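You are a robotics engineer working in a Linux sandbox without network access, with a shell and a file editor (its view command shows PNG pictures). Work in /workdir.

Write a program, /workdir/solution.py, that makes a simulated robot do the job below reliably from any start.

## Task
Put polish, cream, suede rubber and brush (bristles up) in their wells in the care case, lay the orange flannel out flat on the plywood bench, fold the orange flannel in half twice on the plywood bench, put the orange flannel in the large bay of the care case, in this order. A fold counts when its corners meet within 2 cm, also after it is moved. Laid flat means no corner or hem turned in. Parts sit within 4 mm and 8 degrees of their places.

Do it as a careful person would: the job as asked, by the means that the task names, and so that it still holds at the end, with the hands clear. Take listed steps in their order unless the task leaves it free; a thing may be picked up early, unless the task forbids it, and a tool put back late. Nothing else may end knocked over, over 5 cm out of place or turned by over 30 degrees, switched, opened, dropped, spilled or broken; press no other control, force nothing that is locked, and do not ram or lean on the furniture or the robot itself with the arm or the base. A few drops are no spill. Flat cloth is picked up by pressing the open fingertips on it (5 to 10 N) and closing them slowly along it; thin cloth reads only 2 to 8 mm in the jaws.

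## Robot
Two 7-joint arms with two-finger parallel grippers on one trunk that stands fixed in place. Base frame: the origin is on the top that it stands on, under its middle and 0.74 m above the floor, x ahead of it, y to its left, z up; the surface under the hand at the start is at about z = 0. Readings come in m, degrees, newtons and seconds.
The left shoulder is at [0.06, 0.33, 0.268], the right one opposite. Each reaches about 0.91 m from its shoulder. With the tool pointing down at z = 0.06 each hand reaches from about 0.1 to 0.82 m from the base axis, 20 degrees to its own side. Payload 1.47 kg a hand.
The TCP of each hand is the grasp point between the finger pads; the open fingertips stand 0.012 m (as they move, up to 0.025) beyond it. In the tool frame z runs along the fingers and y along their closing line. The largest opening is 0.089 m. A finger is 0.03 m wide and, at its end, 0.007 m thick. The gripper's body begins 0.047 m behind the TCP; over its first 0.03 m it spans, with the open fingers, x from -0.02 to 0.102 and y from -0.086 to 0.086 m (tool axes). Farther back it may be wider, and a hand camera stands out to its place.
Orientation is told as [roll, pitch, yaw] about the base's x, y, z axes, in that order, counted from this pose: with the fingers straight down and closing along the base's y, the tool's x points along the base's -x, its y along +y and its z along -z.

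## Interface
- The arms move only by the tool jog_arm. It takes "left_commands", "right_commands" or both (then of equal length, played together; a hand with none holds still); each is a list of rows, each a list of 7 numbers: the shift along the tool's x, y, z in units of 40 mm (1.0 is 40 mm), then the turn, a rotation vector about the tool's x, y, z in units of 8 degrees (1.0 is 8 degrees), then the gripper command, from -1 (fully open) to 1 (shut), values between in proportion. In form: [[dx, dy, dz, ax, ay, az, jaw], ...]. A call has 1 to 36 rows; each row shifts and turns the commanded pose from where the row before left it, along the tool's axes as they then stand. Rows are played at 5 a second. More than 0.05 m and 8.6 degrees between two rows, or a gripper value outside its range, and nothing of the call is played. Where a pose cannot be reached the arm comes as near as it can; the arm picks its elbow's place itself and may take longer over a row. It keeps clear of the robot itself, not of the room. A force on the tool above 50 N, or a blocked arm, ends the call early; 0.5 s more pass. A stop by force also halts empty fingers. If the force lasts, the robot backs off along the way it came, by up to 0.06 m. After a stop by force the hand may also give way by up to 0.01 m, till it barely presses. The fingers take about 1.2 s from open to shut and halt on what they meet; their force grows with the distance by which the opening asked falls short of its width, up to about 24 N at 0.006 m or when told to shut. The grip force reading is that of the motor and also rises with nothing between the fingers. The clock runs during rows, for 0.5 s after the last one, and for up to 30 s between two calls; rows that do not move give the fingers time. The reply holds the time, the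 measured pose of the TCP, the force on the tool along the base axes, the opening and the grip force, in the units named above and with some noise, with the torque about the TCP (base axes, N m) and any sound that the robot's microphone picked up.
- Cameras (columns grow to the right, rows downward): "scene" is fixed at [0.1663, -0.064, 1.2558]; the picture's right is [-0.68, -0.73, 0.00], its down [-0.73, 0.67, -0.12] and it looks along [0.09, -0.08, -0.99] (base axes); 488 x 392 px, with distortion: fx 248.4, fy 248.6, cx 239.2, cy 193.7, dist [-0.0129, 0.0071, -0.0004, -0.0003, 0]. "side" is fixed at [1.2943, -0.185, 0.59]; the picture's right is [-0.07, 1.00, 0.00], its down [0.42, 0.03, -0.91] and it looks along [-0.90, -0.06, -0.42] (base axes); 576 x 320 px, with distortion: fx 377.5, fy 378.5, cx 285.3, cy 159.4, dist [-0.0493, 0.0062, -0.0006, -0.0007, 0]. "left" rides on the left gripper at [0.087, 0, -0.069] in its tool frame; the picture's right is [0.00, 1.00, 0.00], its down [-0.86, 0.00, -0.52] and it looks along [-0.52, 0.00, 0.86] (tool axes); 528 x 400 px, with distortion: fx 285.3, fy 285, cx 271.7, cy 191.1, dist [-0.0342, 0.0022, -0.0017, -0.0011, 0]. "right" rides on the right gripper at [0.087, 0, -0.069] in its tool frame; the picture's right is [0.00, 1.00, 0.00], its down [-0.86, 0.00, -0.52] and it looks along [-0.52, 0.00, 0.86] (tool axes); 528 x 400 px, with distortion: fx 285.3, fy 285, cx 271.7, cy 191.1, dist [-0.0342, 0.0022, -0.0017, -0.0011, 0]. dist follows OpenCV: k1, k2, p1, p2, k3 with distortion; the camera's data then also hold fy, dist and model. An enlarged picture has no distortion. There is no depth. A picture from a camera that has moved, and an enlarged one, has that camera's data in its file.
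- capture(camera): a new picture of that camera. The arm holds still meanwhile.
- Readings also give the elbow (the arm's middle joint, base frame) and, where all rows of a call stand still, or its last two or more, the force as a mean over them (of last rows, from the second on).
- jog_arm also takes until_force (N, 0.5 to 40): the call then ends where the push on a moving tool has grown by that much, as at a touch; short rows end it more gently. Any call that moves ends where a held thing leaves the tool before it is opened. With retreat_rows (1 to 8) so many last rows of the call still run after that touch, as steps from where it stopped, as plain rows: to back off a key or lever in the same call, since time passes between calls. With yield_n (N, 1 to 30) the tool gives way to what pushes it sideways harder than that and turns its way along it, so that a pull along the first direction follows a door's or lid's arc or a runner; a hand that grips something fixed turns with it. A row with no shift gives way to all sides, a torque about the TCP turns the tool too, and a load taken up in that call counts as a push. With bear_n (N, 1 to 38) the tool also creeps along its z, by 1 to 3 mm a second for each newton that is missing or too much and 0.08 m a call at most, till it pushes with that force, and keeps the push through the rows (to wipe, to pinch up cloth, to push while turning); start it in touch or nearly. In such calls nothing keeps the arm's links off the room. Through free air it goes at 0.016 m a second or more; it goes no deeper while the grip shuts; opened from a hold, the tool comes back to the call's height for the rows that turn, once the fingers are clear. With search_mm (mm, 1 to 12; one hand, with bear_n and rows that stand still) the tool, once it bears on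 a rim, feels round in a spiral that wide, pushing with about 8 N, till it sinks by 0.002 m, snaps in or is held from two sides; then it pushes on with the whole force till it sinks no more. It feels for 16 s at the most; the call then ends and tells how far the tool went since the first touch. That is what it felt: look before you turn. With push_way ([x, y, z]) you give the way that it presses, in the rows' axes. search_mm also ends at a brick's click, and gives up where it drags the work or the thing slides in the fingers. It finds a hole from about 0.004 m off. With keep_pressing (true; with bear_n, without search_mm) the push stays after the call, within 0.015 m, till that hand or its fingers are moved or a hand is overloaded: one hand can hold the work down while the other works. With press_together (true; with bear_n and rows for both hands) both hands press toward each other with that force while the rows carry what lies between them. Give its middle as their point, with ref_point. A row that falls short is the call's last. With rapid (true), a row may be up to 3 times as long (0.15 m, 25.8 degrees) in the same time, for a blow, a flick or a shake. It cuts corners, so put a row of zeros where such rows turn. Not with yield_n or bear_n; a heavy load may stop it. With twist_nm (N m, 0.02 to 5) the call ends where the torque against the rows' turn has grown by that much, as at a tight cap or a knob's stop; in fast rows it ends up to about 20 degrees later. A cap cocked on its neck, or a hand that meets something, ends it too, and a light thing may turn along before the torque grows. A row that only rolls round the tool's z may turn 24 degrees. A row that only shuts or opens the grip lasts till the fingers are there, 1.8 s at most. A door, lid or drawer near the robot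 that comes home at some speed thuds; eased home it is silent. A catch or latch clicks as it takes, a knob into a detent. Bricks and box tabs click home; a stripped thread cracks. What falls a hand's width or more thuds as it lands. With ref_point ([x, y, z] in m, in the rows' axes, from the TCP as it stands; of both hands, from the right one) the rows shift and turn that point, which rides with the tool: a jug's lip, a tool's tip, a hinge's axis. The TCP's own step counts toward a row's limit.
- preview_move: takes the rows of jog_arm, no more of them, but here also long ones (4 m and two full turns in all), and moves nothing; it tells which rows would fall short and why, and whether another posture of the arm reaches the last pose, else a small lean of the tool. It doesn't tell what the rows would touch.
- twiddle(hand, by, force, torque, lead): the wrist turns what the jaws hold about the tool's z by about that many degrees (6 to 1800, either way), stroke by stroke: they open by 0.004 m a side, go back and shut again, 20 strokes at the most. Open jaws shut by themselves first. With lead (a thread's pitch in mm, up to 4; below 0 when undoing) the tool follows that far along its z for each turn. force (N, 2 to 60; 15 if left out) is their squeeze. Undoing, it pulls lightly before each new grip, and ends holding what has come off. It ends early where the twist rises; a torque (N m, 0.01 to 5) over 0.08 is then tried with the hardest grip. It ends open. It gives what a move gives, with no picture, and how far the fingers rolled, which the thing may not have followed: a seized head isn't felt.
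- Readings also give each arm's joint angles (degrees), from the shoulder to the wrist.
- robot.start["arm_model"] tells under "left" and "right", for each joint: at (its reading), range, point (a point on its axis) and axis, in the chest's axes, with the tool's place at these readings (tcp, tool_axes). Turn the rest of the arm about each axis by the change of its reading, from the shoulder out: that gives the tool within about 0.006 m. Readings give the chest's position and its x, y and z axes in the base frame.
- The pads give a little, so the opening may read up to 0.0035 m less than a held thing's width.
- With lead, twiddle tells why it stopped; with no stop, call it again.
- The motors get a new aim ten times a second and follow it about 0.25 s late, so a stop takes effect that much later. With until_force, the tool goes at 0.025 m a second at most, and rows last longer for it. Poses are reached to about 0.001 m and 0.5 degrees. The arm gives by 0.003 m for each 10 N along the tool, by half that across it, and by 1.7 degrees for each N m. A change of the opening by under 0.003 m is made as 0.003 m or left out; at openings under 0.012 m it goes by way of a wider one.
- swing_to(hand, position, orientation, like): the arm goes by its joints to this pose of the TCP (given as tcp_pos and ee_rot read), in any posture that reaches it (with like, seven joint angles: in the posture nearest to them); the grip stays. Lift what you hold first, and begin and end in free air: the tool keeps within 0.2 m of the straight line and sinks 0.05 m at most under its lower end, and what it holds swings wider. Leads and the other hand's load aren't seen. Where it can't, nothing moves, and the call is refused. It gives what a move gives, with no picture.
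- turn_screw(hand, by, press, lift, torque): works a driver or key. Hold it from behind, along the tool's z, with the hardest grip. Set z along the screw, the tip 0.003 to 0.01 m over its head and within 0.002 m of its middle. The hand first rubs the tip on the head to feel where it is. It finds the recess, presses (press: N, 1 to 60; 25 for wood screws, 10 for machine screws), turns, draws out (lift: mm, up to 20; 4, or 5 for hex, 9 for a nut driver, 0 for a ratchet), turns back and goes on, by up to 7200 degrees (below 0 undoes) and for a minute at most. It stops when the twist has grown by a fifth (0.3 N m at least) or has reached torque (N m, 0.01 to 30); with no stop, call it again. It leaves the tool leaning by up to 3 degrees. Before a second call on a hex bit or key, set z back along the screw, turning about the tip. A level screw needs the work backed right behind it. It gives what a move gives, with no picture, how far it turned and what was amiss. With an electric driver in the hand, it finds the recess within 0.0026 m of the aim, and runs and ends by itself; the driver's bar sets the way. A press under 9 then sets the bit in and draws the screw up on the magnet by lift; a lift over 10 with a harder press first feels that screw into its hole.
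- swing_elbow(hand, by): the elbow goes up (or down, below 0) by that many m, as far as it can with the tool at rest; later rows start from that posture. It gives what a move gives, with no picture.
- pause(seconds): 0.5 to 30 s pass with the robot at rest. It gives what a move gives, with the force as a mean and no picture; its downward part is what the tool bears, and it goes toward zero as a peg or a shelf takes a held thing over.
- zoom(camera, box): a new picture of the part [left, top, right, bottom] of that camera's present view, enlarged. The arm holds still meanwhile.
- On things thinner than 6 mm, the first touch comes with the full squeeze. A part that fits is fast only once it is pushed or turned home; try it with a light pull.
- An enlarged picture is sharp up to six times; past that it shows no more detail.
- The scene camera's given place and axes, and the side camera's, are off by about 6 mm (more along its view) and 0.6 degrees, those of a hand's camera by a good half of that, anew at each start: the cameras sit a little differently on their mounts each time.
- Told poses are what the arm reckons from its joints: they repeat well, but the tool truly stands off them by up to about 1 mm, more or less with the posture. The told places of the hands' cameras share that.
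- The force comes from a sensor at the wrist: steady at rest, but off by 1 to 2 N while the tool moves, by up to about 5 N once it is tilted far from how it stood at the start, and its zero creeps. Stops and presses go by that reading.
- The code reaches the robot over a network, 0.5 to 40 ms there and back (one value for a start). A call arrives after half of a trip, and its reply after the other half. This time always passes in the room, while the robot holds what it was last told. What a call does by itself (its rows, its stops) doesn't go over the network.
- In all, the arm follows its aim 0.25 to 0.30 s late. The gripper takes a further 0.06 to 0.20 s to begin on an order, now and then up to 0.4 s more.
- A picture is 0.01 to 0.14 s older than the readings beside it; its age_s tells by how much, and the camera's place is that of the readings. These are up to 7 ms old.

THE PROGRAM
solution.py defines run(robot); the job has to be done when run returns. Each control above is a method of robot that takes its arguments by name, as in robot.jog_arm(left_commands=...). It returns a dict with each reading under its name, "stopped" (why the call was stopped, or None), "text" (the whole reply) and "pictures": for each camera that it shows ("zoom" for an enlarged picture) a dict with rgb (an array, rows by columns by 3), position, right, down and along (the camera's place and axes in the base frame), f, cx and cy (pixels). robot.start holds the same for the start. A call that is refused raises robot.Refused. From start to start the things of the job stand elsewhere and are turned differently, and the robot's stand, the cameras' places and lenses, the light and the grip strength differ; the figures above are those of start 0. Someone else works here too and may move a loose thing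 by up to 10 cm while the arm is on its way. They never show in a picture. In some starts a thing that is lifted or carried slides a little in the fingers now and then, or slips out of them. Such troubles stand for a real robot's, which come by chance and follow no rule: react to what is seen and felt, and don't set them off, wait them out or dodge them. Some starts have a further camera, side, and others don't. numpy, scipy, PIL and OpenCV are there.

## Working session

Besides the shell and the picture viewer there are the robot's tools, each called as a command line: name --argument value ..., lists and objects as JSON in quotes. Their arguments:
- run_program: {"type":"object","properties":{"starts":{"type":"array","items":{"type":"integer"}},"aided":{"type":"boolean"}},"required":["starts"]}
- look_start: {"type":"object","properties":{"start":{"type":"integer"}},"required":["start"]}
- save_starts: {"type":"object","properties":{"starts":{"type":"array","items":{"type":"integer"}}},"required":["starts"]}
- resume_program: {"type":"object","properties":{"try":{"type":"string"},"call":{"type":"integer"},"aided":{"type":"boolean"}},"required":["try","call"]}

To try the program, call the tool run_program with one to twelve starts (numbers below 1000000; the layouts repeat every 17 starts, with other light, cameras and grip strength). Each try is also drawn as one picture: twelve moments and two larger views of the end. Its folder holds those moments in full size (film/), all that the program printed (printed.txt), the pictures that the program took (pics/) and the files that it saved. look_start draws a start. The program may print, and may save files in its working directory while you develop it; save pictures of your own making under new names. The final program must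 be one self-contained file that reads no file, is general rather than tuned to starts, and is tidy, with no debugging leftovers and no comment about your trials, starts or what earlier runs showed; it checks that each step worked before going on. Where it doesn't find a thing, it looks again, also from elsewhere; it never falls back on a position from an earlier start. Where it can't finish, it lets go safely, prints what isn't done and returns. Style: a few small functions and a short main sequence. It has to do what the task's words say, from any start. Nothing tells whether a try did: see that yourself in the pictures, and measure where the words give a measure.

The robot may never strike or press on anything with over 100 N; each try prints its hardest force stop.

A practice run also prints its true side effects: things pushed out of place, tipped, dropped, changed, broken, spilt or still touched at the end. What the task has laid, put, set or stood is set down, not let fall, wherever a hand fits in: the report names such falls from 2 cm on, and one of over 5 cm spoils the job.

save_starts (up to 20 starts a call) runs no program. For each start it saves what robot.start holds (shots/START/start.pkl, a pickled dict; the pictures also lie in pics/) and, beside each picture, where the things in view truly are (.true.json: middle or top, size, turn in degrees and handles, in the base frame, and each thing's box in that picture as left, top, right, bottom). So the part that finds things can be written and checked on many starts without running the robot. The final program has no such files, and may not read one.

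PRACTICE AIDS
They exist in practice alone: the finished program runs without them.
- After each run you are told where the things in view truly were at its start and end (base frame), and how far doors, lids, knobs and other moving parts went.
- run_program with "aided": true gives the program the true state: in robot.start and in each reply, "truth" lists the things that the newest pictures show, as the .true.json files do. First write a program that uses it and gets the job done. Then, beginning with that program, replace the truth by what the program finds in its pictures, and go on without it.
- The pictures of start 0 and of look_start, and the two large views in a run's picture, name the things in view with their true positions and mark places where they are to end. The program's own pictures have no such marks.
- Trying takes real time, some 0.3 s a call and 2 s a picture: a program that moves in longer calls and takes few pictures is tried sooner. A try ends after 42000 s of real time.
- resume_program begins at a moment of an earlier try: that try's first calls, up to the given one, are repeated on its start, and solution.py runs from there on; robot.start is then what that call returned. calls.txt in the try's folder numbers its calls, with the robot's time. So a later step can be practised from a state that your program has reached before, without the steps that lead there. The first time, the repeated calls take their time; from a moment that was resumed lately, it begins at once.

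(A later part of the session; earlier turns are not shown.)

```bash
cd /workdir; ls; ls src dev; wc -l src/*.py dev/*.py; cat src/p1.py
```

```text
dev
pics
runs
shots
solution.py
src
start0
dev:
c0.py
c1.py
c2.py
c3.py
c4.py
c5.py
cl.py
cs.sh
dbg.py
e1.py
e2.py
e3.py
e4.py
e5.py
e6.py
e7.py
ed.py
fv.py
kin.py
ld.py
lib0.py
lib1.py
mk.sh
model.py
mont.py
off.py
see.py
sl.sh
tp.py
view.py
x1.py
x2.py
x3.py
x4.py
x5.py

src:
p1.py
p2.py
p3.py
p4.py
   287 src/p1.py
   111 src/p2.py
   282 src/p3.py
   212 src/p4.py
    79 dev/c0.py
     5 dev/c1.py
   126 dev/c2.py
    21 dev/c3.py
    77 dev/c4.py
    39 dev/c5.py
    54 dev/cl.py
    60 dev/dbg.py
    16 dev/e1.py
    30 dev/e2.py
    16 dev/e3.py
    29 dev/e4.py
    16 dev/e5.py
    12 dev/e6.py
    23 dev/e7.py
     4 dev/ed.py
     7 dev/fv.py
     9 dev/kin.py
     6 dev/ld.py
    30 dev/lib0.py
   105 dev/lib1.py
    36 dev/model.py
    15 dev/mont.py
     7 dev/off.py
    16 dev/see.py
    22 dev/tp.py
     9 dev/view.py
    14 dev/x1.py
    23 dev/x2.py
     4 dev/x3.py
    21 dev/x4.py
    12 dev/x5.py
  1835 total
"""Packs the boot-care case: the four parts into their wells, then the flannel is laid flat,
folded twice and put in the large bay.

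A pose is [x, y, z, yaw, lean about x, lean about y, jaw opening] in metres and degrees.
Its yaw is not wrapped, so it also tells how far the wrist is wound.
"""
import itertools

import cv2
import numpy as np
from scipy import ndimage
from scipy.optimize import least_squares
from scipy.spatial.transform import Rotation

SIDE = {"left": 1, "right": -1}
OPEN = 0.0887
UP = np.array([0.0, 0.0, 1.0])
FINGERS_DOWN = np.diag([-1.0, 1.0, -1.0])


class Unfinished(Exception):
    """A step could not be done."""


# ---------------------------------------------------------------- geometry

def norm(v):
    return np.linalg.norm(v, axis=-1)


def unit(v):
    return np.asarray(v, float) / np.maximum(norm(v), 1e-12)[..., None]


def heading(degrees):
    a = np.radians(degrees)
    return np.stack([np.cos(a), np.sin(a), 0 * a], -1)


def bearing(v):
    return np.degrees(np.arctan2(v[1], v[0]))


def wrap(angle, period=360):
    return (angle + period / 2) % period - period / 2


def turn(vector):
    """Rotation matrix of a rotation vector in degrees."""
    return cv2.Rodrigues(np.radians(np.array(vector, float)))[0]


def pose(xyz, yaw, jaw=OPEN, lean=0, toward=0):
    """The fingers point `lean` degrees off the vertical, toward that bearing."""
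    return np.array([*xyz, yaw, *(lean * heading(toward - 90))[:2], jaw], float)


def axes(p):
    return turn([p[4], p[5], 0]) @ turn(p[3] * UP) @ FINGERS_DOWN


def pose_of(xyz, tool, jaw):
    hinge = np.cross(-UP, tool[:, 2])
    lean = unit(hinge) * np.degrees(np.arctan2(norm(hinge), -tool[2, 2]))
    return np.array([*xyz, bearing(turn(-lean) @ -tool[:, 0]), *lean[:2], jaw])


def shifted(p, by):
    return np.r_[p[:3] + by, p[3:]]


def drawn_back(p, by):
    return shifted(p, -by * axes(p)[:, 2])


def with_jaw(p, jaw):
    return np.r_[p[:6], jaw]


def tip_length(jaw):
    """How far the fingertips stand beyond the TCP."""
    return np.interp(jaw, [0, .018, .036, .053, .071, OPEN], [.0248, .0256, .0249, .0226, .0189, .0124])


# ---------------------------------------------------------------- room for the arms

UPPER_ARM, FOREARM = 0.2977, 0.3512
JOINT_LIMITS = np.array([[-120, -38, -175, 10, -150, 12, -168], [120, 110, 175, 176, 150, 170, 168]])  # off the wall
HAND_BALLS = np.array([
    [0, 0, .005, .022], [0, .035, -.04, .035], [0, -.035, -.04, .035], [0, .015, -.09, .045],
    [0, -.015, -.09, .045], [.091, 0, -.083, .024], [.055, 0, -.11, .015], [-.04, 0, -.103, .028],
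    [0, 0, -.15, .045], [0, 0, -.2, .045], [0, 0, -.255, .058]])
POST_BALLS = np.array([[x, y, z, radius]
                       for x, y, radius, top in ((.06, .33, .06, .3), (.06, -.33, .06, .3), (0, 0, .055, .7))
                       for z in np.arange(.02, top, .04)])


def posture(hand, p):
    """The joint angles for a pose with the elbow straight up, and the places of wrist, elbow and shoulder."""
    side, tool = SIDE[hand], axes(p)
    shoulder, along = np.array([0.06, 0.33 * side, 0.268]), tool[:, 2]
    heel = p[:3] - 0.247 * along
    forearm = unit((heel - shoulder) * [1, 1, 0]) - 0.5 * UP
    for _ in range(5):
        out = unit(forearm - forearm @ along * along)
        wrist = heel - 0.076 * out
        span, u = norm(wrist - shoulder), unit(wrist - shoulder)
        v = unit(UP - u[2] * u)
        foot = np.clip((UPPER_ARM**2 + span**2 - FOREARM**2) / (2 * span), -UPPER_ARM, UPPER_ARM)
        upper = foot * u + np.sqrt(UPPER_ARM**2 - foot**2) * v
        line = unit(wrist - shoulder - upper)
        forearm = unit(line + 0.226 * (line @ v * u - line @ u * v))
    outward, across = heading(bearing(u)), heading(bearing(u) + 90)
    guess = p[3] - bearing(heel - shoulder) - 180 * side
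    joints = [-side * bearing(u), bearing([upper[2], upper @ outward]) - 10.2, 0,
              22.95 + np.degrees(np.arccos(np.clip(unit(upper) @ line, -1, 1))),
              side * bearing([along @ np.cross(across, forearm), -along @ across]),
              np.degrees(np.arccos(forearm @ along)), side * (guess + wrap(bearing(out @ tool) - guess))]
    return np.array(joints), wrist, shoulder + upper, shoulder


def arm_balls(hand, p):
    """Balls (x, y, z, radius) that cover hand and arm, and the margin to the arm's own limits."""
    joints, wrist, elbow, shoulder = posture(hand, p)
    arm = np.r_[np.linspace(wrist, elbow, 5), np.linspace(elbow, shoulder, 4)[1:]]
    balls = np.r_[np.c_[p[:3] + HAND_BALLS[:, :3] @ axes(p).T, HAND_BALLS[:, 3]], np.c_[arm, [0.06] * 8]]
    slack = min((joints - JOINT_LIMITS[0]).min(), (JOINT_LIMITS[1] - joints).min())
    return balls, min(0.002 * slack, 0.642 - norm(wrist - shoulder))


def gap(a, b):
    return (norm(a[:, None, :3] - b[None, :, :3]) - a[:, None, 3] - b[None, :, 3]).min()


def room(poses):
    """Smallest margin (m) of these hands' poses to joint limits, posts, bench and each other."""
    margins, bodies = [], []
    for hand, p in poses.items():
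        balls, margin = arm_balls(hand, p)
        bodies.append(balls)
        margins += [margin, gap(balls[:-6], POST_BALLS), (balls[3:, 2] - balls[3:, 3]).min()]
    return min(margins + [gap(a, b) for a, b in itertools.combinations(bodies, 2)])


def way_room(way, parts=3):
    """The same along the straight lines between each hand's poses."""
    paths = {hand: np.concatenate([np.linspace(a, b, parts + 1)[1:] for a, b in zip(poses, poses[1:])])
             for hand, poses in way.items()}
    return min(room(dict(zip(paths, poses))) for poses in zip(*paths.values()))


def wrist_yaws(hand, yaw, period=180):
    """The yaws a whole number of periods from this one that the wrist may have."""
    first = (SIDE[hand] * yaw + 60) % period - 60
    return SIDE[hand] * np.arange(first, 400, period)


# ---------------------------------------------------------------- the arms

PARK = {"left": pose([0.42, 0.48, 0.22], 180), "right": pose([0.27, -0.69, 0.2], -220)}
TRAVEL_HEIGHT = 0.135


def lifted(p):
    return shifted(p, UP * max(0, TRAVEL_HEIGHT - p[2]))



def row(a, b):
    """The jog_arm row from pose a to pose b."""
    tool = axes(a)
    spin = Rotation.from_matrix(tool.T @ axes(b)).as_rotvec(degrees=True)
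    return np.r_[tool.T @ (b[:3] - a[:3]) / 0.04, spin / 8, np.clip(1 - 2 * b[6] / OPEN, -1, 1)].tolist()


def commands(hands, path):
    """The rows of each hand along a path of (step, hand, pose)."""
    return {hand + "_commands": [row(a, b) for a, b in zip(path[:, i], path[1:, i])] for i, hand in enumerate(hands)}


class Arms:
    """Moves the hands through absolute poses and takes their cameras' pictures."""

    def __init__(self, robot):
        self.robot, self.last, self.at, self.holding = robot, robot.start, {}, set()
        self.mount = {hand: np.zeros(6) for hand in SIDE}
        self.cast = {hand: np.zeros(3) for hand in SIDE}
        for hand in SIDE:
            self.at[hand] = self.measured(hand, min(OPEN, self.width(hand)))

    def measured(self, hand, jaw):
        tool = Rotation.from_euler("xyz", self.last[hand + "_ee_rot"], degrees=True).as_matrix()
        p = pose_of(self.last[hand + "_tcp_pos"], tool @ FINGERS_DOWN, jaw)
        p[3] += 360 * SIDE[hand] * round((self.last[hand + "_joint angles"][6] - posture(hand, p)[0][6]) / 360)
        return p

    def width(self, hand):
        return self.last[hand + "_grip_width"]

    def force(self, hand):
        return np.array(self.last[hand + "_ft_force"])

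    def path(self, way, step, degrees):
        """Both hands' poses in even steps from where they are through the poses of the way."""
        path = [np.array([self.at[hand] for hand in way])]
        for goal in np.stack([np.atleast_2d(poses) for poses in way.values()], 1):
            change = goal - path[-1]
            count = np.ceil(max(norm(change[:, :3]).max() / step, norm(change[:, 3:6]).max() / degrees, 1))
            path += list(np.linspace(path[-1], goal, int(count) + 1)[1:])
        return path

    def can_go(self, way):
        """Whether the robot itself finds every pose of the way in reach."""
        try:
            return "every row is in reach" in self.robot.preview_move(**commands(way, np.array(self.path(way, 1, 50))))
        except self.robot.Refused:
            return False

    def move(self, way, step=0.04, rest=0, **options):
        """Goes straight through the poses given for each hand. False if the robot stopped early."""
        path = self.path(way, step, 7.5)
        path = np.array(path + [path[-1]] * rest)
        for first in range(0, len(path) - 1, 36):
            piece = path[first:first + 37]
            self.last = self.robot.jog_arm(**commands(way, piece), **options)
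            stopped = self.last["stopped"]
            if stopped:
                break
        if not (stopped or options) and any(norm(aim[:3] - self.last[hand + "_tcp_pos"]) > 0.003
                                            for hand, aim in zip(way, piece[-1])):
            self.last = self.robot.pause(seconds=1.0)
        for hand, aim in zip(way, piece[-1]):
            self.at[hand] = self.measured(hand, aim[6])
        return not stopped

    def feel(self, hand, force, radius_mm):
        """Bears down on a rim and feels round for the hole."""
        p = self.at[hand]
        self.last = self.robot.jog_arm(**{hand + "_commands": [row(p, p)] * 3}, bear_n=force, search_mm=radius_mm,
                                       push_way=(-axes(p)[2]).tolist())
        self.at[hand] = self.measured(hand, p[6])

    def is_at(self, hand, p):
        return norm((self.at[hand] - p)[:3]) < 0.008 and norm((self.at[hand] - p)[3:6]) < 5

    def swing(self, hand, p):
        """Takes a hand through free air to a pose, with the elbow up. False if it does not get there."""
        if not self.is_at(hand, p):
            angles = Rotation.from_matrix(axes(p) @ FINGERS_DOWN).as_euler("xyz", degrees=True)
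            try:
                self.last = self.robot.swing_to(hand=hand, position=p[:3].tolist(), orientation=angles.tolist(),
                                                like=posture(hand, p)[0].tolist())
            except self.robot.Refused:
                return False
            self.at[hand] = self.measured(hand, self.at[hand][6])
        return self.is_at(hand, p)

    def travel(self, goals):
        """Takes hands up, across and down to these poses; an idle hand parks. False if they can't get there."""
        free = [hand for hand in SIDE if hand not in self.holding]
        low = {hand: lifted(self.at[hand]) for hand in free if self.at[hand][2] < TRAVEL_HEIGHT - 0.01}
        if low and not self.move(low):
            return False
        above = [(hand, PARK[hand]) for hand in free if hand not in goals] + [(h, lifted(p)) for h, p in goals.items()]
        for stops in [above] + [list(PARK.items()) + above] * (len(goals) == 2):
            if all(self.swing(hand, p) for hand, p in stops):
                rest = {hand: p for hand, p in goals.items() if p[2] < TRAVEL_HEIGHT or p[6] != self.at[hand][6]}
                return not rest or self.can_go(rest) and self.move(rest)
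        return False

    def picture(self, hand, at=None, half=0.1):
        """A picture from a hand's camera, enlarged to `half` metres round the point `at` if given."""
        if at is None:
            picture = self.robot.capture(camera=hand)["pictures"][hand]
        else:
            tool, whole = axes(self.at[hand]), self.robot.start["pictures"].get(hand)
            whole = whole or self.picture(hand)
            seen = (at - eye(self.at[hand])) @ tool @ EYE_AXES
            middle = whole["f"] * seen[:2] / seen[2] + [whole["cx"], whole["cy"]]
            size = np.array(whole["rgb"].shape[1::-1])
            reach = size / 2 * min(1, whole["f"] * half / seen[2] / (size[1] / 2))
            middle = np.clip(middle, reach, size - reach)
            box = np.r_[middle - reach, middle + reach].round().astype(int).tolist()
            picture = self.robot.zoom(camera=hand, box=box)["pictures"]["zoom"]
        return dict(remounted(picture, self.mount[hand]), cast=self.cast[hand])
```

View /tmp/m.png

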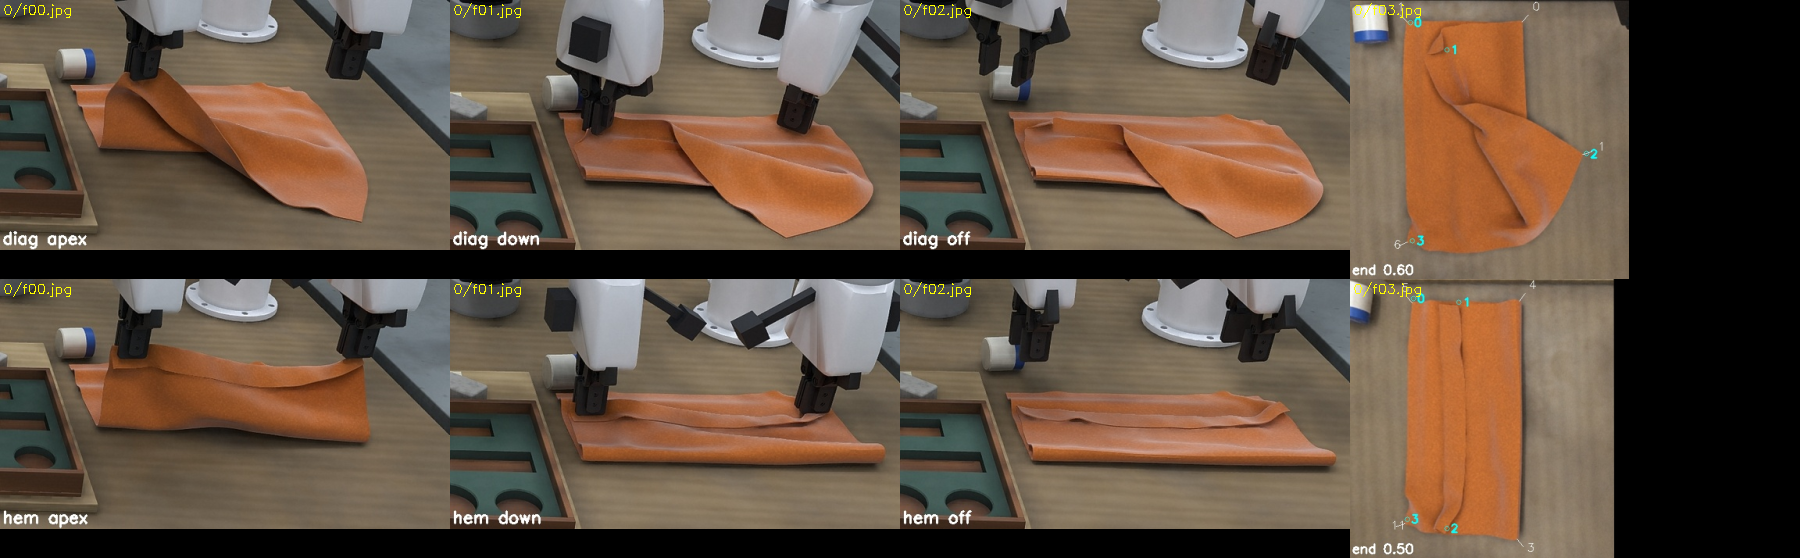

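```bash
cd /workdir; cat src/p2.py dev/c0.py dev/c2.py dev/c3.py
```

```text
# ---------------------------------------------------------------- cameras

EYE = np.array([0.087, 0, -0.069])
EYE_AXES = np.array([[0, -0.857, -0.515], [1, 0, 0], [0, -0.515, 0.857]])


def eye(p):
    return p[:3] + axes(p) @ EYE


def remounted(picture, error):
    """The picture with its camera shifted (m) and turned (degrees) along its own axes."""
    frame = np.c_[picture["right"], picture["down"], picture["along"]]
    right, down, along = (frame @ turn(error[3:])).T
    return dict(picture, position=picture["position"] + frame @ error[:3], right=right, down=down, along=along)


def lens(picture):
    matrix = [[picture["f"], 0, picture["cx"]], [0, picture.get("fy", picture["f"]), picture["cy"]], [0, 0, 1]]
    return np.array(matrix, float), np.array(picture.get("dist", np.zeros(5)), float)


def project(picture, points):
    matrix, (k1, k2, p1, p2, k3) = lens(picture)
    offset = points - picture["position"]
    depth = np.maximum(offset @ picture["along"], 1e-3)
    x, y = offset @ picture["right"] / depth, offset @ picture["down"] / depth
    r = np.minimum(x * x + y * y, 2.5)
    bent = [x * k + 2 * p1 * x * y + p2 * (r + 2 * x * x), y * k + p1 * (r + 2 * y * y) + 2 * p2 * x * y]
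    return np.stack(bent, -1) * np.diag(matrix)[:2] + matrix[:2, 2]


def on_plane(picture, pixels, z):
    """Where the rays through these pixels meet the level plane at height z."""
    pixels = np.asarray(pixels, float)
    flat = cv2.undistortPoints(pixels.reshape(-1, 1, 2), *lens(picture)).reshape(pixels.shape)
    rays = flat[..., :1] * picture["right"] + flat[..., 1:] * picture["down"] + picture["along"]
    return picture["position"] + rays * (z - picture["position"][2]) / np.minimum(rays[..., 2:], -1e-3)


def colours(picture, blur=1.2):
    """Per pixel: log(red/green), log(green/blue) and log(green), less the camera's colour cast."""
    logs = np.log(cv2.GaussianBlur(picture["rgb"].astype("f4"), (0, 0), blur) + 4)
    red, green, blue = np.moveaxis(logs, -1, 0)
    return np.stack([red - green, green - blue, green]) - picture["cast"][:, None, None].astype("f4")


def from_above(picture, middle, half, pitch):
    """The picture as a map of the level square round `middle`, and each map pixel's place."""
    steps = np.arange(-half, half, pitch)
    places = middle + np.dstack([*np.meshgrid(steps, steps), np.zeros((len(steps),) * 2)])
    pixels = project(picture, places).astype("f4")
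    return dict(picture, rgb=cv2.remap(picture["rgb"], pixels, None, cv2.INTER_LINEAR)), places


def smoothed(mask, close, clear):
    """The mask without gaps narrower than `close` pixels and specks narrower than `clear`."""
    for operation, size in ((cv2.MORPH_CLOSE, close), (cv2.MORPH_OPEN, clear)):
        disc = cv2.getStructuringElement(cv2.MORPH_ELLIPSE, (int(size) | 1,) * 2)
        mask = cv2.morphologyEx(mask.astype("u1"), operation, disc)
    return mask > 0


def blobs(mask, least=30):
    """The mask's connected pieces, largest first."""
    labels, count = ndimage.label(mask)
    sizes = np.bincount(labels.ravel(), minlength=count + 1)[1:]
    return [labels == i + 1 for i in np.argsort(-sizes)[:8] if sizes[i] >= least]


def border(mask):
    """The outer edge of a mask's largest piece as an index, in order round it."""
    contours, _ = cv2.findContours(mask.astype("u1"), cv2.RETR_EXTERNAL, cv2.CHAIN_APPROX_NONE)
    return tuple(max(contours, key=len)[:, 0, ::-1].T)


def rectangle(points):
    """The rectangle that best fits an outline: (x, y, yaw of the long side) and its two sides."""
    def misfit(box):
        local = (points[:, :2] * 1000 - box[:2]) @ turn(box[2] * UP)[:2, :2]
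        return (np.abs(local) - box[3:] / 2).max(1)

    centre, size, yaw = cv2.minAreaRect(points[:, :2].astype("f4") * 1000)
    x, y, yaw, *size = least_squares(misfit, np.r_[centre, yaw, size], loss="cauchy").x
    return np.array([x / 1000, y / 1000, wrap(yaw + 90 * (size[0] < size[1]), 180)]), np.sort(size)[::-1] / 1000


def view_pose(at, yaw, height, slant):
    """The camera looks at a point from this height, `slant` degrees off the vertical."""
    p = pose([0, 0, 0], yaw, OPEN, 20 - slant, yaw + 180)
    sight = heading(yaw) * np.tan(np.radians(slant)) - UP
    return shifted(p, at - sight * height - axes(p) @ EYE)


def views(arms, at, height, half=None, hands=SIDE, slants=(-28, -15, 15, 28)):
    """Yields pictures of a point from one handy place after another, each well apart from the last."""
    options = [(hand, view_pose(at, yaw, height, slant))
               for hand in hands for yaw in wrist_yaws(hand, 0, 20) for slant in slants]
    options = [(min(0.04, room({**PARK, hand: p})), hand, p) for hand, p in options]
    options = [(margin + 0.2 * min(0, SIDE[hand] * p[1] + 0.08), hand, p) for margin, hand, p in options if margin > 0]
    while options:
        _, hand, p = max(options, key=lambda o: o[0] - 0.02 * norm((o[2] - arms.at[o[1]])[:3])
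                         - 0.00005 * norm((o[2] - arms.at[o[1]])[3:6]))
        if arms.travel({hand: p}):
            yield arms.picture(hand, at if half else None, half)
            options = [o for o in options if norm(eye(o[2]) - eye(p)) > 0.45 * height]
        else:
            options = [o for o in options if o[1] != hand or norm((o[2] - p)[:3]) > 0.05 or abs(o[2][3] - p[3]) > 45]


# experimental cloth primitives
def touching(point, yaw, jaw, lean=0, toward=0):
    p = pose(point, yaw, jaw, lean, toward)
    tool = axes(p)
    return shifted(p, tool[:, 0] * np.clip(0.06 * tool[2, 0], -0.011, 0.011) - tool[:, 2] * tip_length(jaw))
def up(p,dz): return shifted(p,dz*UP)
def pinch(arms, at, force=7, stride=0.007):
    arms.move({h:up(p,0.015) for h,p in at.items()},step=0.02)
    arms.move({h:up(p,0.004) for h,p in at.items()},step=0.006)
    w=max(p[6] for p in at.values()); n=int(np.ceil((w-0.009)/stride))
    arms.move({h:[with_jaw(arms.at[h],j) for j in [w]*4+list(np.linspace(w,0.009,n+1)[1:])+[0]*3] for h in at},bear_n=force)
    log('  pinched',{h:(arms.width(h),round(arms.at[h][2],4),arms.force(h).tolist()) for h in at})
FILM=[]
def tr(): return TRUTH['orange flannel']
def corners(): return np.array(tr()['own_corners'])
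def keep(im,tag):
    im=im.copy(); cv2.putText(im,tag,(3,im.shape[0]-8),0,0.7,(255,255,255),2); cv2.imwrite('f%02d.jpg'%len(FILM),im[...,::-1]); FILM.append(tag)
def film(arms,tag,at,half=0.2,cam=None):
    P=arms.robot.start['pictures']; cam=cam or ('side' if 'side' in P else 'scene')
    if cam not in P: P[cam]=arms.robot.capture(camera=cam)['pictures'][cam]
    p=P[cam]; at=np.array(at,float); u,v=project(p,at[None])[0]; r=p['f']*half/((at-p['position'])@p['along']); H,W=p['rgb'].shape[:2]
    z=arms.robot.zoom(camera=cam,box=[int(x) for x in (max(0,u-1.3*r),max(0,v-r),min(W-1,u+1.3*r),min(H-1,v+r))])['pictures']['zoom']
    keep(z['rgb'],tag); log(tag,'t=%.0f'%arms.last['clock'],corners().round(3).tolist(),tr()['lies_open'])
def top(arms,tag,at,half=0.23):
    at=np.r_[at[:2],0]
    pic=next(views(arms,at,0.36,half*1.05,('left',),slants=(0,-8,8)))
    plan,pl=from_above(pic,at,half,half/250); im=plan['rgb'].copy(); C=corners()
    for i,k in enumerate(C):
        u=((on_plane(pic,project(pic,k[None]),0)[0]-pl[0,0])[:2]/(half/250)).astype(int); cv2.circle(im,tuple(u.tolist()),4,(0,255,255),1); cv2.putText(im,str(i),tuple((u+6).tolist()),0,0.5,(0,255,255),1)
    keep(im,tag+' %.2f'%tr()['lies_open']); pickle.dump((pic,tr()),open('top%02d.pkl'%(len(FILM)-1),'wb'))
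    log(tag,'t=%.0f'%arms.last['clock'],C.round(3).tolist(),tr()['lies_open'],'sides',norm(C-np.roll(C,1,0)).round(3),'diag',norm(C[:2]-C[2:]).round(3))
    return C
def lay_way(place,ahead,span,yaw,hand,prof):
    """place: middle of the flat cloth; ahead: +1 forward, -1 backward"""
    return [touching([place[0]+ahead*x,place[1]+SIDE[hand]*span/2,z],yaw,0,l if ahead>0 else lb,180) for x,z,l,lb in prof]
PROF=[(-0.10,0.30,25,-15),(-0.17,0.275,35,-25),(-0.12,0.245,30,-20),(-0.03,0.17,20,-10),(0.05,0.07,10,0),(0.09,0.025,0,5),(0.115,0.003,0,5)]
def spread_plans(tips,place,w=0.04,a=0.018,b=0.025):
    plans=[]
    for (L,iL),(R,iR) in (tips,tips[::-1]):
        spin=wrap(90-bearing(L-R)); ahead=1 if abs(wrap(bearing(heading(iL)+heading(iR))+spin))>90 else -1
        opts={}
        for h,P,into in (('left',L,iL),('right',R,iR)):
            goal=bearing([-ahead,-SIDE[h]]); d=spin+wrap(goal-into-spin); back=turn(-d*UP)
            c=P*[1,1,0]+back@[-ahead*b,-SIDE[h]*a,0]; opts[h]=[]
            for ye in wrist_yaws(h,90):
                for lean in (0,12,-12,24,-24):
                    p=touching(c,ye-d,w,lean,ye-d); way=[up(p,0.1),p,up(p,0.05),*lay_way(place,ahead,0.24,ye,h,PROF)]
                    m=way_room({h:way},2)
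                    if m>-0.004: opts[h].append((way,abs(lean)*0.0006))
        for (l,cl),(r,cr) in itertools.product(opts['left'],opts['right']):
            plans.append((min(0.02,way_room({'left':l,'right':r},2))-cl-cr,l,r,ahead))
    return sorted(plans,key=lambda p:-p[0])
def stretch(arms,first,most=0.3):
    f=lambda: (arms.force('right')[1]-arms.force('left')[1])/2
    f0=f(); d=first; s=''
    while d<most:
        arms.move({h:shifted(arms.at[h],[0,SIDE[h]*0.003,0]) for h in SIDE},rest=2); d+=0.006; s+='%.3f/%.1f '%(d,f()-f0)
        if f()-f0>1.5: break
    log('  ',s[-80:],[arms.width(h) for h in SIDE]); return norm((arms.at['left']-arms.at['right'])[:2])
def release(arms,hands,w=0.035,force=4):
    arms.move({h:[with_jaw(arms.at[h],j) for j in [0,0,0,0.009,0.016,0.023,0.03,w,w]] for h in hands},bear_n=force)
    arms.move({h:up(arms.at[h],0.05) for h in hands},step=0.015)
def spread(arms,tips,place,tag,films=True,**kw):
    for m,l,r,ahead in spread_plans(tips,place,**kw)[:6]:
        if m>-0.012 and arms.travel({'left':l[0],'right':r[0]}) and arms.can_go({'left':l[1:],'right':r[1:]}): break
    else: log('no plan'); return False
    log(' plan',round(m,3),ahead,l[1].round(3),r[1].round(3),l[3][3],r[3][3])
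    yaw={'left':l[3][3],'right':r[3][3]}; way=lambda d:{h:lay_way(place,ahead,d,yaw[h],h,PROF) for h in SIDE}
    pinch(arms,{'left':l[1],'right':r[1]})
    d=min(0.21,norm((l[1]-r[1])[:2]))
    arms.move({h:[up(arms.at[h],0.05),way(d)[h][0]] for h in SIDE},step=0.025,rest=3)
    d=stretch(arms,d)-0.004
    if films: film(arms,tag+' taut',[place[0]-ahead*0.13,place[1],0.16])
    arms.move({h:p[1:4] for h,p in way(d).items()},step=0.02)
    if films: film(arms,tag+' half',[*place[:2],0.1])
    arms.move({h:p[4:] for h,p in way(d).items()},step=0.02)
    if films: film(arms,tag+' down',[*place[:2],0.03],0.17)
    release(arms,SIDE)
    return True
PITCH=0.0008
def cloth_map(picture,middle,half=0.25):
    plan,places=from_above(picture,np.r_[middle[:2],0.002],half,PITCH)
    rg,gb,light=colours(plan,1.0)
    mask=blobs(smoothed(rg>0.31,3,5),1500)
    mask=ndimage.binary_fill_holes(max(mask,key=lambda b:(b&(gb>0.5)).sum()))
    return mask,places,plan,np.clip(np.percentile(gb[mask],85)-gb,0,1)
def outline_of(mask,places):
    pts=places[border(mask)]; pts=ndimage.gaussian_filter1d(pts,1.0,axis=0,mode='wrap')
    if np.cross(pts,np.roll(pts,-1,0))[:,2].sum()<0: pts=pts[::-1]
    pts=np.r_[pts,pts[:1]]; s=np.r_[0,np.cumsum(norm(np.diff(pts,axis=0)))]; t=np.arange(0,s[-1],0.001)
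    return np.stack([np.interp(t,s,c) for c in pts.T],1)
def line_fit(p):
    m=p.mean(0); d=np.linalg.svd(p-m,full_matrices=False)[2][0]; d=d*np.sign(d@(p[-1]-p[0]))
    return m,d,np.abs(np.cross(p-m,d)[:,2]).max()
def tips_of(mask,places,slope):
    o=outline_of(mask,places); inner=ndimage.binary_erosion(mask,iterations=3); P,S=places[inner],slope[inner]
    n=len(o); a,b=unit(o-np.roll(o,14,0)),unit(np.roll(o,-14,0)-o)
    bend=np.degrees(np.arctan2(np.cross(a,b)[:,2],(a*b).sum(1))); out=[]
    for i in np.flatnonzero((bend==ndimage.maximum_filter1d(bend,29,mode='wrap'))&(bend>45)):
        sides=[o[(i+s*np.arange(330))%n] for s in (1,-1)]
        fits=[line_fit(p[4:30]) for p in sides]; (m1,d1,e1),(m2,d2,e2)=fits
        t=np.linalg.lstsq(np.c_[d1,-d2],m2-m1,rcond=None)[0]; x=m1+t[0]*d1; r=norm(P-o[i])
        out.append(dict(at=o[i],x=x,into=bearing(d1+d2),angle=np.degrees(np.arccos(d1@d2)),blunt=norm(o-x).min(),bent=max(e1,e2),slope=[S[r<d].mean() if (r<d).any() else 1 for d in (0.02,0.05)]))
    return out
def top(arms,tag,at,half=0.25,show=True,hand='left'):
    at=np.r_[at[:2],0]; other={h:(arms.at[h] if h in arms.holding else PARK[h]) for h in SIDE}
    opts=[view_pose(at-0.03*heading(y),y,0.44,s) for y in SIDE[hand]*np.array([90,180,270]) for s in (0,15,-15,25,-25)]
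    opts.sort(key=lambda p:-min(0.02,room({**other,hand:p}))+0.0003*norm(p[4:6]+20*heading(p[3]-90)[:2])+0.00001*abs(p[3]-arms.at[hand][3]))
    assert any(arms.travel({hand:p}) for p in opts[:6])
    pic=arms.picture(hand,at,half)
    mask,pl,plan,slope=cloth_map(pic,at,half); im=plan['rgb'].copy(); C=corners(); T=tips_of(mask,pl,slope)
    px=lambda q:tuple(((q-pl[0,0])[:2]/PITCH).round().astype(int).tolist())
    Cs=on_plane(pic,project(pic,C),0.002)
    for i,k in enumerate(Cs): cv2.circle(im,px(k),4,(0,255,255),1); cv2.putText(im,str(i),px(k+0.005),0,0.6,(0,255,255),2)
    for t in T:
        t['true']=int(np.argmin(norm(Cs-t['at']))) if norm(Cs-t['at']).min()<0.009 else None
        t['cost']=((t['angle']-90)/15)**2+(t['slope'][0]/0.1)**2+(t['slope'][1]/0.1)**2+(t['bent']/0.0015)**2
        cv2.line(im,px(t['at']),px(t['at']-0.012*heading(t['into'])),(255,255,255),1); cv2.putText(im,'%.0f'%t['cost'],px(t['at']-0.02*heading(t['into'])),0,0.6,(255,255,255),1)
    if show: keep(im,tag+' %.2f'%tr()['lies_open'])
    pickle.dump((pic,tr(),at),open('top_%s.pkl'%tag,'wb')); T.sort(key=lambda t:t['cost'])
    log(tag,'t=%.0f'%arms.last['clock'],'z',C[:,2].round(3).tolist(),tr()['lies_open'],'area %.2f'%(mask.sum()*PITCH**2/0.28**2),'sides',norm(C-np.roll(C,1,0)).round(3),[(t['true'],round(t['cost'])) for t in T[:5]])
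    return C,T
def held_at(hand,point,yaw):
    out=(point-np.array([0.06,0.33*SIDE[hand],0]))*[1,1,0]; high=min(1,point[2]/0.25); r=norm(out)
    return touching(point,yaw,0,np.clip(190*(r-np.clip(r,0.25+0.14*high,0.66-0.16*high)),-40,40),bearing(out))
def pinches(hand,point,line,w=0.04):
    for y in wrist_yaws(hand,line+90):
        for lean in (0,12,-12,24,-24):
            p=touching(point*[1,1,0],y,w,lean,y)
            if room({hand:p})>0: yield abs(lean)*0.0006,p
def release(arms,outs,w=0.035,force=4):
    arms.move({h:[with_jaw(shifted(arms.at[h],o*j/2),j) for j in [0,0,0,0.009,0.016,0.023,0.03,w,w]] for h,o in outs.items()},bear_n=force)
    arms.move({h:up(arms.at[h],0.05) for h in outs},step=0.015); arms.holding-=set(outs)
KPROF=[(-0.30,0.39),(-0.36,0.375),(-0.30,0.335),(-0.2,0.24),(-0.09,0.09),(-0.04,0.03),(0,0.012)]
def kite_way(hand,end,way,yaw): return [held_at(hand,end+s*heading(way)+z*UP,yaw) for s,z in KPROF]
PROF=[(-0.10,0.30),(-0.165,0.275),(-0.12,0.245),(-0.03,0.17),(0.05,0.07),(0.09,0.025),(0.115,0.003)]
def lay_way(hand,place,ahead,span,yaw): return [held_at(hand,place+[ahead*x,SIDE[hand]*span/2,z],yaw) for x,z in PROF]
D=0.027
G=dict(w=0.04,a=0.017,b=0.027,stride=0.007,force=7)
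def gripped(arms,hands):
    return all(0.0013<arms.width(h)<0.0065 for h in hands)
def let_go(arms):
    if arms.holding:
        arms.move({h:np.r_[arms.at[h][:2],0.035,arms.at[h][3:]] for h in arms.holding},until_force=5)
        release(arms,{h:0*UP for h in arms.holding})
def take(arms,at,anyway=False):
    pinch(arms,at,G['force'],G['stride']); arms.holding|=set(at)
    if anyway or gripped(arms,at):
        if arms.move({h:up(arms.at[h],0.035) for h in at},step=0.01,rest=2) and all(arms.width(h)>0.0013 for h in at): return True
        log('  lost',[arms.width(h) for h in at])
    return False
def kite(arms,t,end):
    plans=[]
    for cost,p in pinches('left',t['at']+D*heading(t['into']),t['into']):
        for ye in wrist_yaws('left',p[3]+270-t['into'],360):
            wy=[up(p,0.1),p,up(p,0.05),*kite_way('left',end,90,ye)]
            plans.append((min(0.02,way_room({'left':wy},2))-cost-0.00002*abs(ye-180),wy))
    for m,wy in sorted(plans,key=lambda p:-p[0])[:6]:
        if m>-0.012 and arms.travel({'left':wy[0]}) and arms.can_go({'left':wy[1:]}): break
    else: log('no kite plan'); return False
    return take(arms,{'left':wy[1]},t['cost']>4) and arms.move({'left':wy[3]},step=0.025,rest=3) and arms.move({'left':wy[4:]},step=0.02)
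PROF=[(-0.10,0.325),(-0.15,0.285),(-0.155,0.25),(-0.10,0.215),(-0.03,0.16),(0.05,0.07),(0.085,0.025),(0.105,0.003)]
def spread(arms,T,place,tag,films=True):
    L,R=T['left']['at'],T['right']['at']; spin=wrap(90-bearing(L-R))
    ahead=1 if abs(wrap(T['right']['into']+spin))>90 else -1; opts={}; plans=[]
    for h,t in T.items():
        side=t['into']-45*ahead*SIDE[h]; hem=t['into']+45*ahead*SIDE[h]; d=wrap(90+90*ahead-side)
        P=[(0,arms.at[h])] if h in arms.holding else pinches(h,t['at']+G['a']*heading(hem)+G['b']*heading(side),side,G['w'])
        opts[h]=[(c,[p if h in arms.holding else up(p,0.1),p,up(p,0.05),*lay_way(h,place,ahead,0.23,p[3]+d)]) for c,p in P]
    for (cl,l),(cr,r) in itertools.product(*opts.values()):
        wy=dict(zip(opts,(l,r))); plans.append((min(0.02,way_room(wy,2))-cl-cr,wy))
    free=[h for h in SIDE if h not in arms.holding]
    for m,wy in sorted(plans,key=lambda p:-p[0])[:4]:
        if m>-0.012 and arms.travel({h:wy[h][0] for h in free}) and arms.can_go({h:w[1:] for h,w in wy.items()}): break
    else: log('no plan',[round(p[0],3) for p in plans][:4]); return False
    yaw={h:wy[h][-1][3] for h in SIDE}; way=lambda d:{h:lay_way(h,place,ahead,d,yaw[h]) for h in SIDE}
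    log(' plan',round(m,3),ahead,yaw,G)
    if not take(arms,{h:wy[h][1] for h in free}): let_go(arms); return True
    span=min(0.215,norm((arms.at['left']-arms.at['right'])[:2]))
    if not arms.move({h:[up(arms.at[h],0.03),way(span)[h][0]] for h in SIDE},step=0.025,rest=3): let_go(arms); return True
    d=stretch(arms,span,0.28)-0.004
    if films: film(arms,tag+' taut',[place[0]-ahead*0.1,place[1],0.16])
    arms.move({h:p[1:] for h,p in way(d).items()},step=0.02)
    if films: film(arms,tag+' down',[*place[:2],0.03],0.17)
    release(arms,{h:np.array([ahead,0,0]) for h in SIDE},G['w'])
    return True
def is_pair(a,b):
    d=a['at']-b['at']; off=[wrap(a['into']-bearing(-d)),wrap(b['into']-bearing(d))]
    return 0.22<norm(d)<0.295 and off[0]*off[1]<0 and all(abs(abs(o)-45)<30 for o in off)
def flatten_once(arms,case,tag,T,films=False,prefer=0):
    place=np.array([case[0]-0.025,case[1]+0.35,0]); view=np.array([0.37,case[1]+0.385,0]); end=np.array([0.38,case[1]+0.545,0])
    pairs=[sorted(p,key=lambda t:-t['at'][1]) for p in itertools.combinations([t for t in T if t['cost']<6],2) if is_pair(*p) and abs(p[0]['at'][1]-p[1]['at'][1])>0.12]
    pairs.sort(key=lambda p:p[0]['cost']+p[1]['cost']+prefer*20*p[0]['at'][0])
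    if any(spread(arms,dict(zip(SIDE,p)),place,tag,films) for p in pairs): return
    if kite(arms,T[0],end):
        C,T=top(arms,'k'+tag,view,hand='right'); A=dict(at=end+[0,D,0],into=270)
        any(spread(arms,{'left':A,'right':t},place,tag,films) for t in T if t['cost']<7 and 0.2<norm(t['at']-A['at'])<0.295 and abs(abs(wrap(t['into']-bearing(A['at']-t['at'])))-45)<30)
    let_go(arms)
def stretch(arms,d,most=0.3):
    f=lambda: (arms.force('right')[1]-arms.force('left')[1])/2
    f0=f(); s=''
    while d<most:
        arms.move({h:shifted(arms.at[h],[0,SIDE[h]*0.003,0]) for h in SIDE},rest=2); d+=0.006; s+='%.3f/%.1f '%(d,f()-f0)
        if f()-f0>1.5: break
    log('  ',s[-50:],[arms.width(h) for h in SIDE]); return d
def gaps(): C=corners(); return [round(1000*norm((C[i]-C[j])[:2])) for i,j in itertools.combinations(range(4),2)]
def leaning(point,yaw,lean,toward): return touching(point,yaw,0,lean,toward)
FPROF=[(-0.10,0.175,0),(-0.15,0.165,0),(-0.145,0.135,0),(-0.105,0.11,10),(-0.05,0.05,25),(-0.02,0.02,30),(0,0.004,30)]
def drape_way(end,way,yaw,prof=FPROF): return [leaning(end+s*heading(way)+z*UP,yaw,l,way+180) for s,z,l in prof]
def slip_off(arms,hands,way,w=0.02):
    arms.move({h:with_jaw(arms.at[h],w) for h in hands},rest=2)
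    arms.move({h:[drawn_back(arms.at[h],0.03),up(drawn_back(arms.at[h],0.03),0.03)] for h in hands},step=0.012); arms.holding-=set(hands)
def fold(arms,points,line,ends,way,tag,w=0.04,force=7,prof=FPROF,films=True):
    opts={h:[(c,[up(p,0.1),p,up(p,0.04),*drape_way(ends[h],way,p[3]+wrap(way-line,180),prof)]) for c,p in pinches(h,points[h],line,w)] for h in points}; plans=[]
    for combo in itertools.product(*opts.values()):
        wy={h:o[1] for h,o in zip(opts,combo)}; plans.append((min(0.02,way_room(wy,2))-sum(o[0] for o in combo),wy))
    for m,wy in sorted(plans,key=lambda p:-p[0])[:4]:
        if m>-0.012 and arms.travel({h:wy[h][0] for h in wy}) and arms.can_go({h:x[1:] for h,x in wy.items()}): break
    else: log('no plan',[round(p[0],3) for p in plans][:4]); return False
    pinch(arms,{h:x[1] for h,x in wy.items()},force); arms.holding|=set(wy)
    arms.move({h:[up(arms.at[h],0.04),up(arms.at[h],0.17)] for h in wy},step=0.015,rest=3); mid=np.mean([arms.at[h][:3] for h in wy],0)
    log('  widths',[arms.width(h) for h in wy])
    if films: film(arms,tag+' up',mid-[0,0,0.1],0.15,'side')
    arms.move({h:x[3:] for h,x in wy.items()},step=0.015); mid=np.mean([arms.at[h][:3] for h in wy],0)
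    if films: film(arms,tag+' down',mid,0.15,'side')
    slip_off(arms,list(wy),way); return True
```

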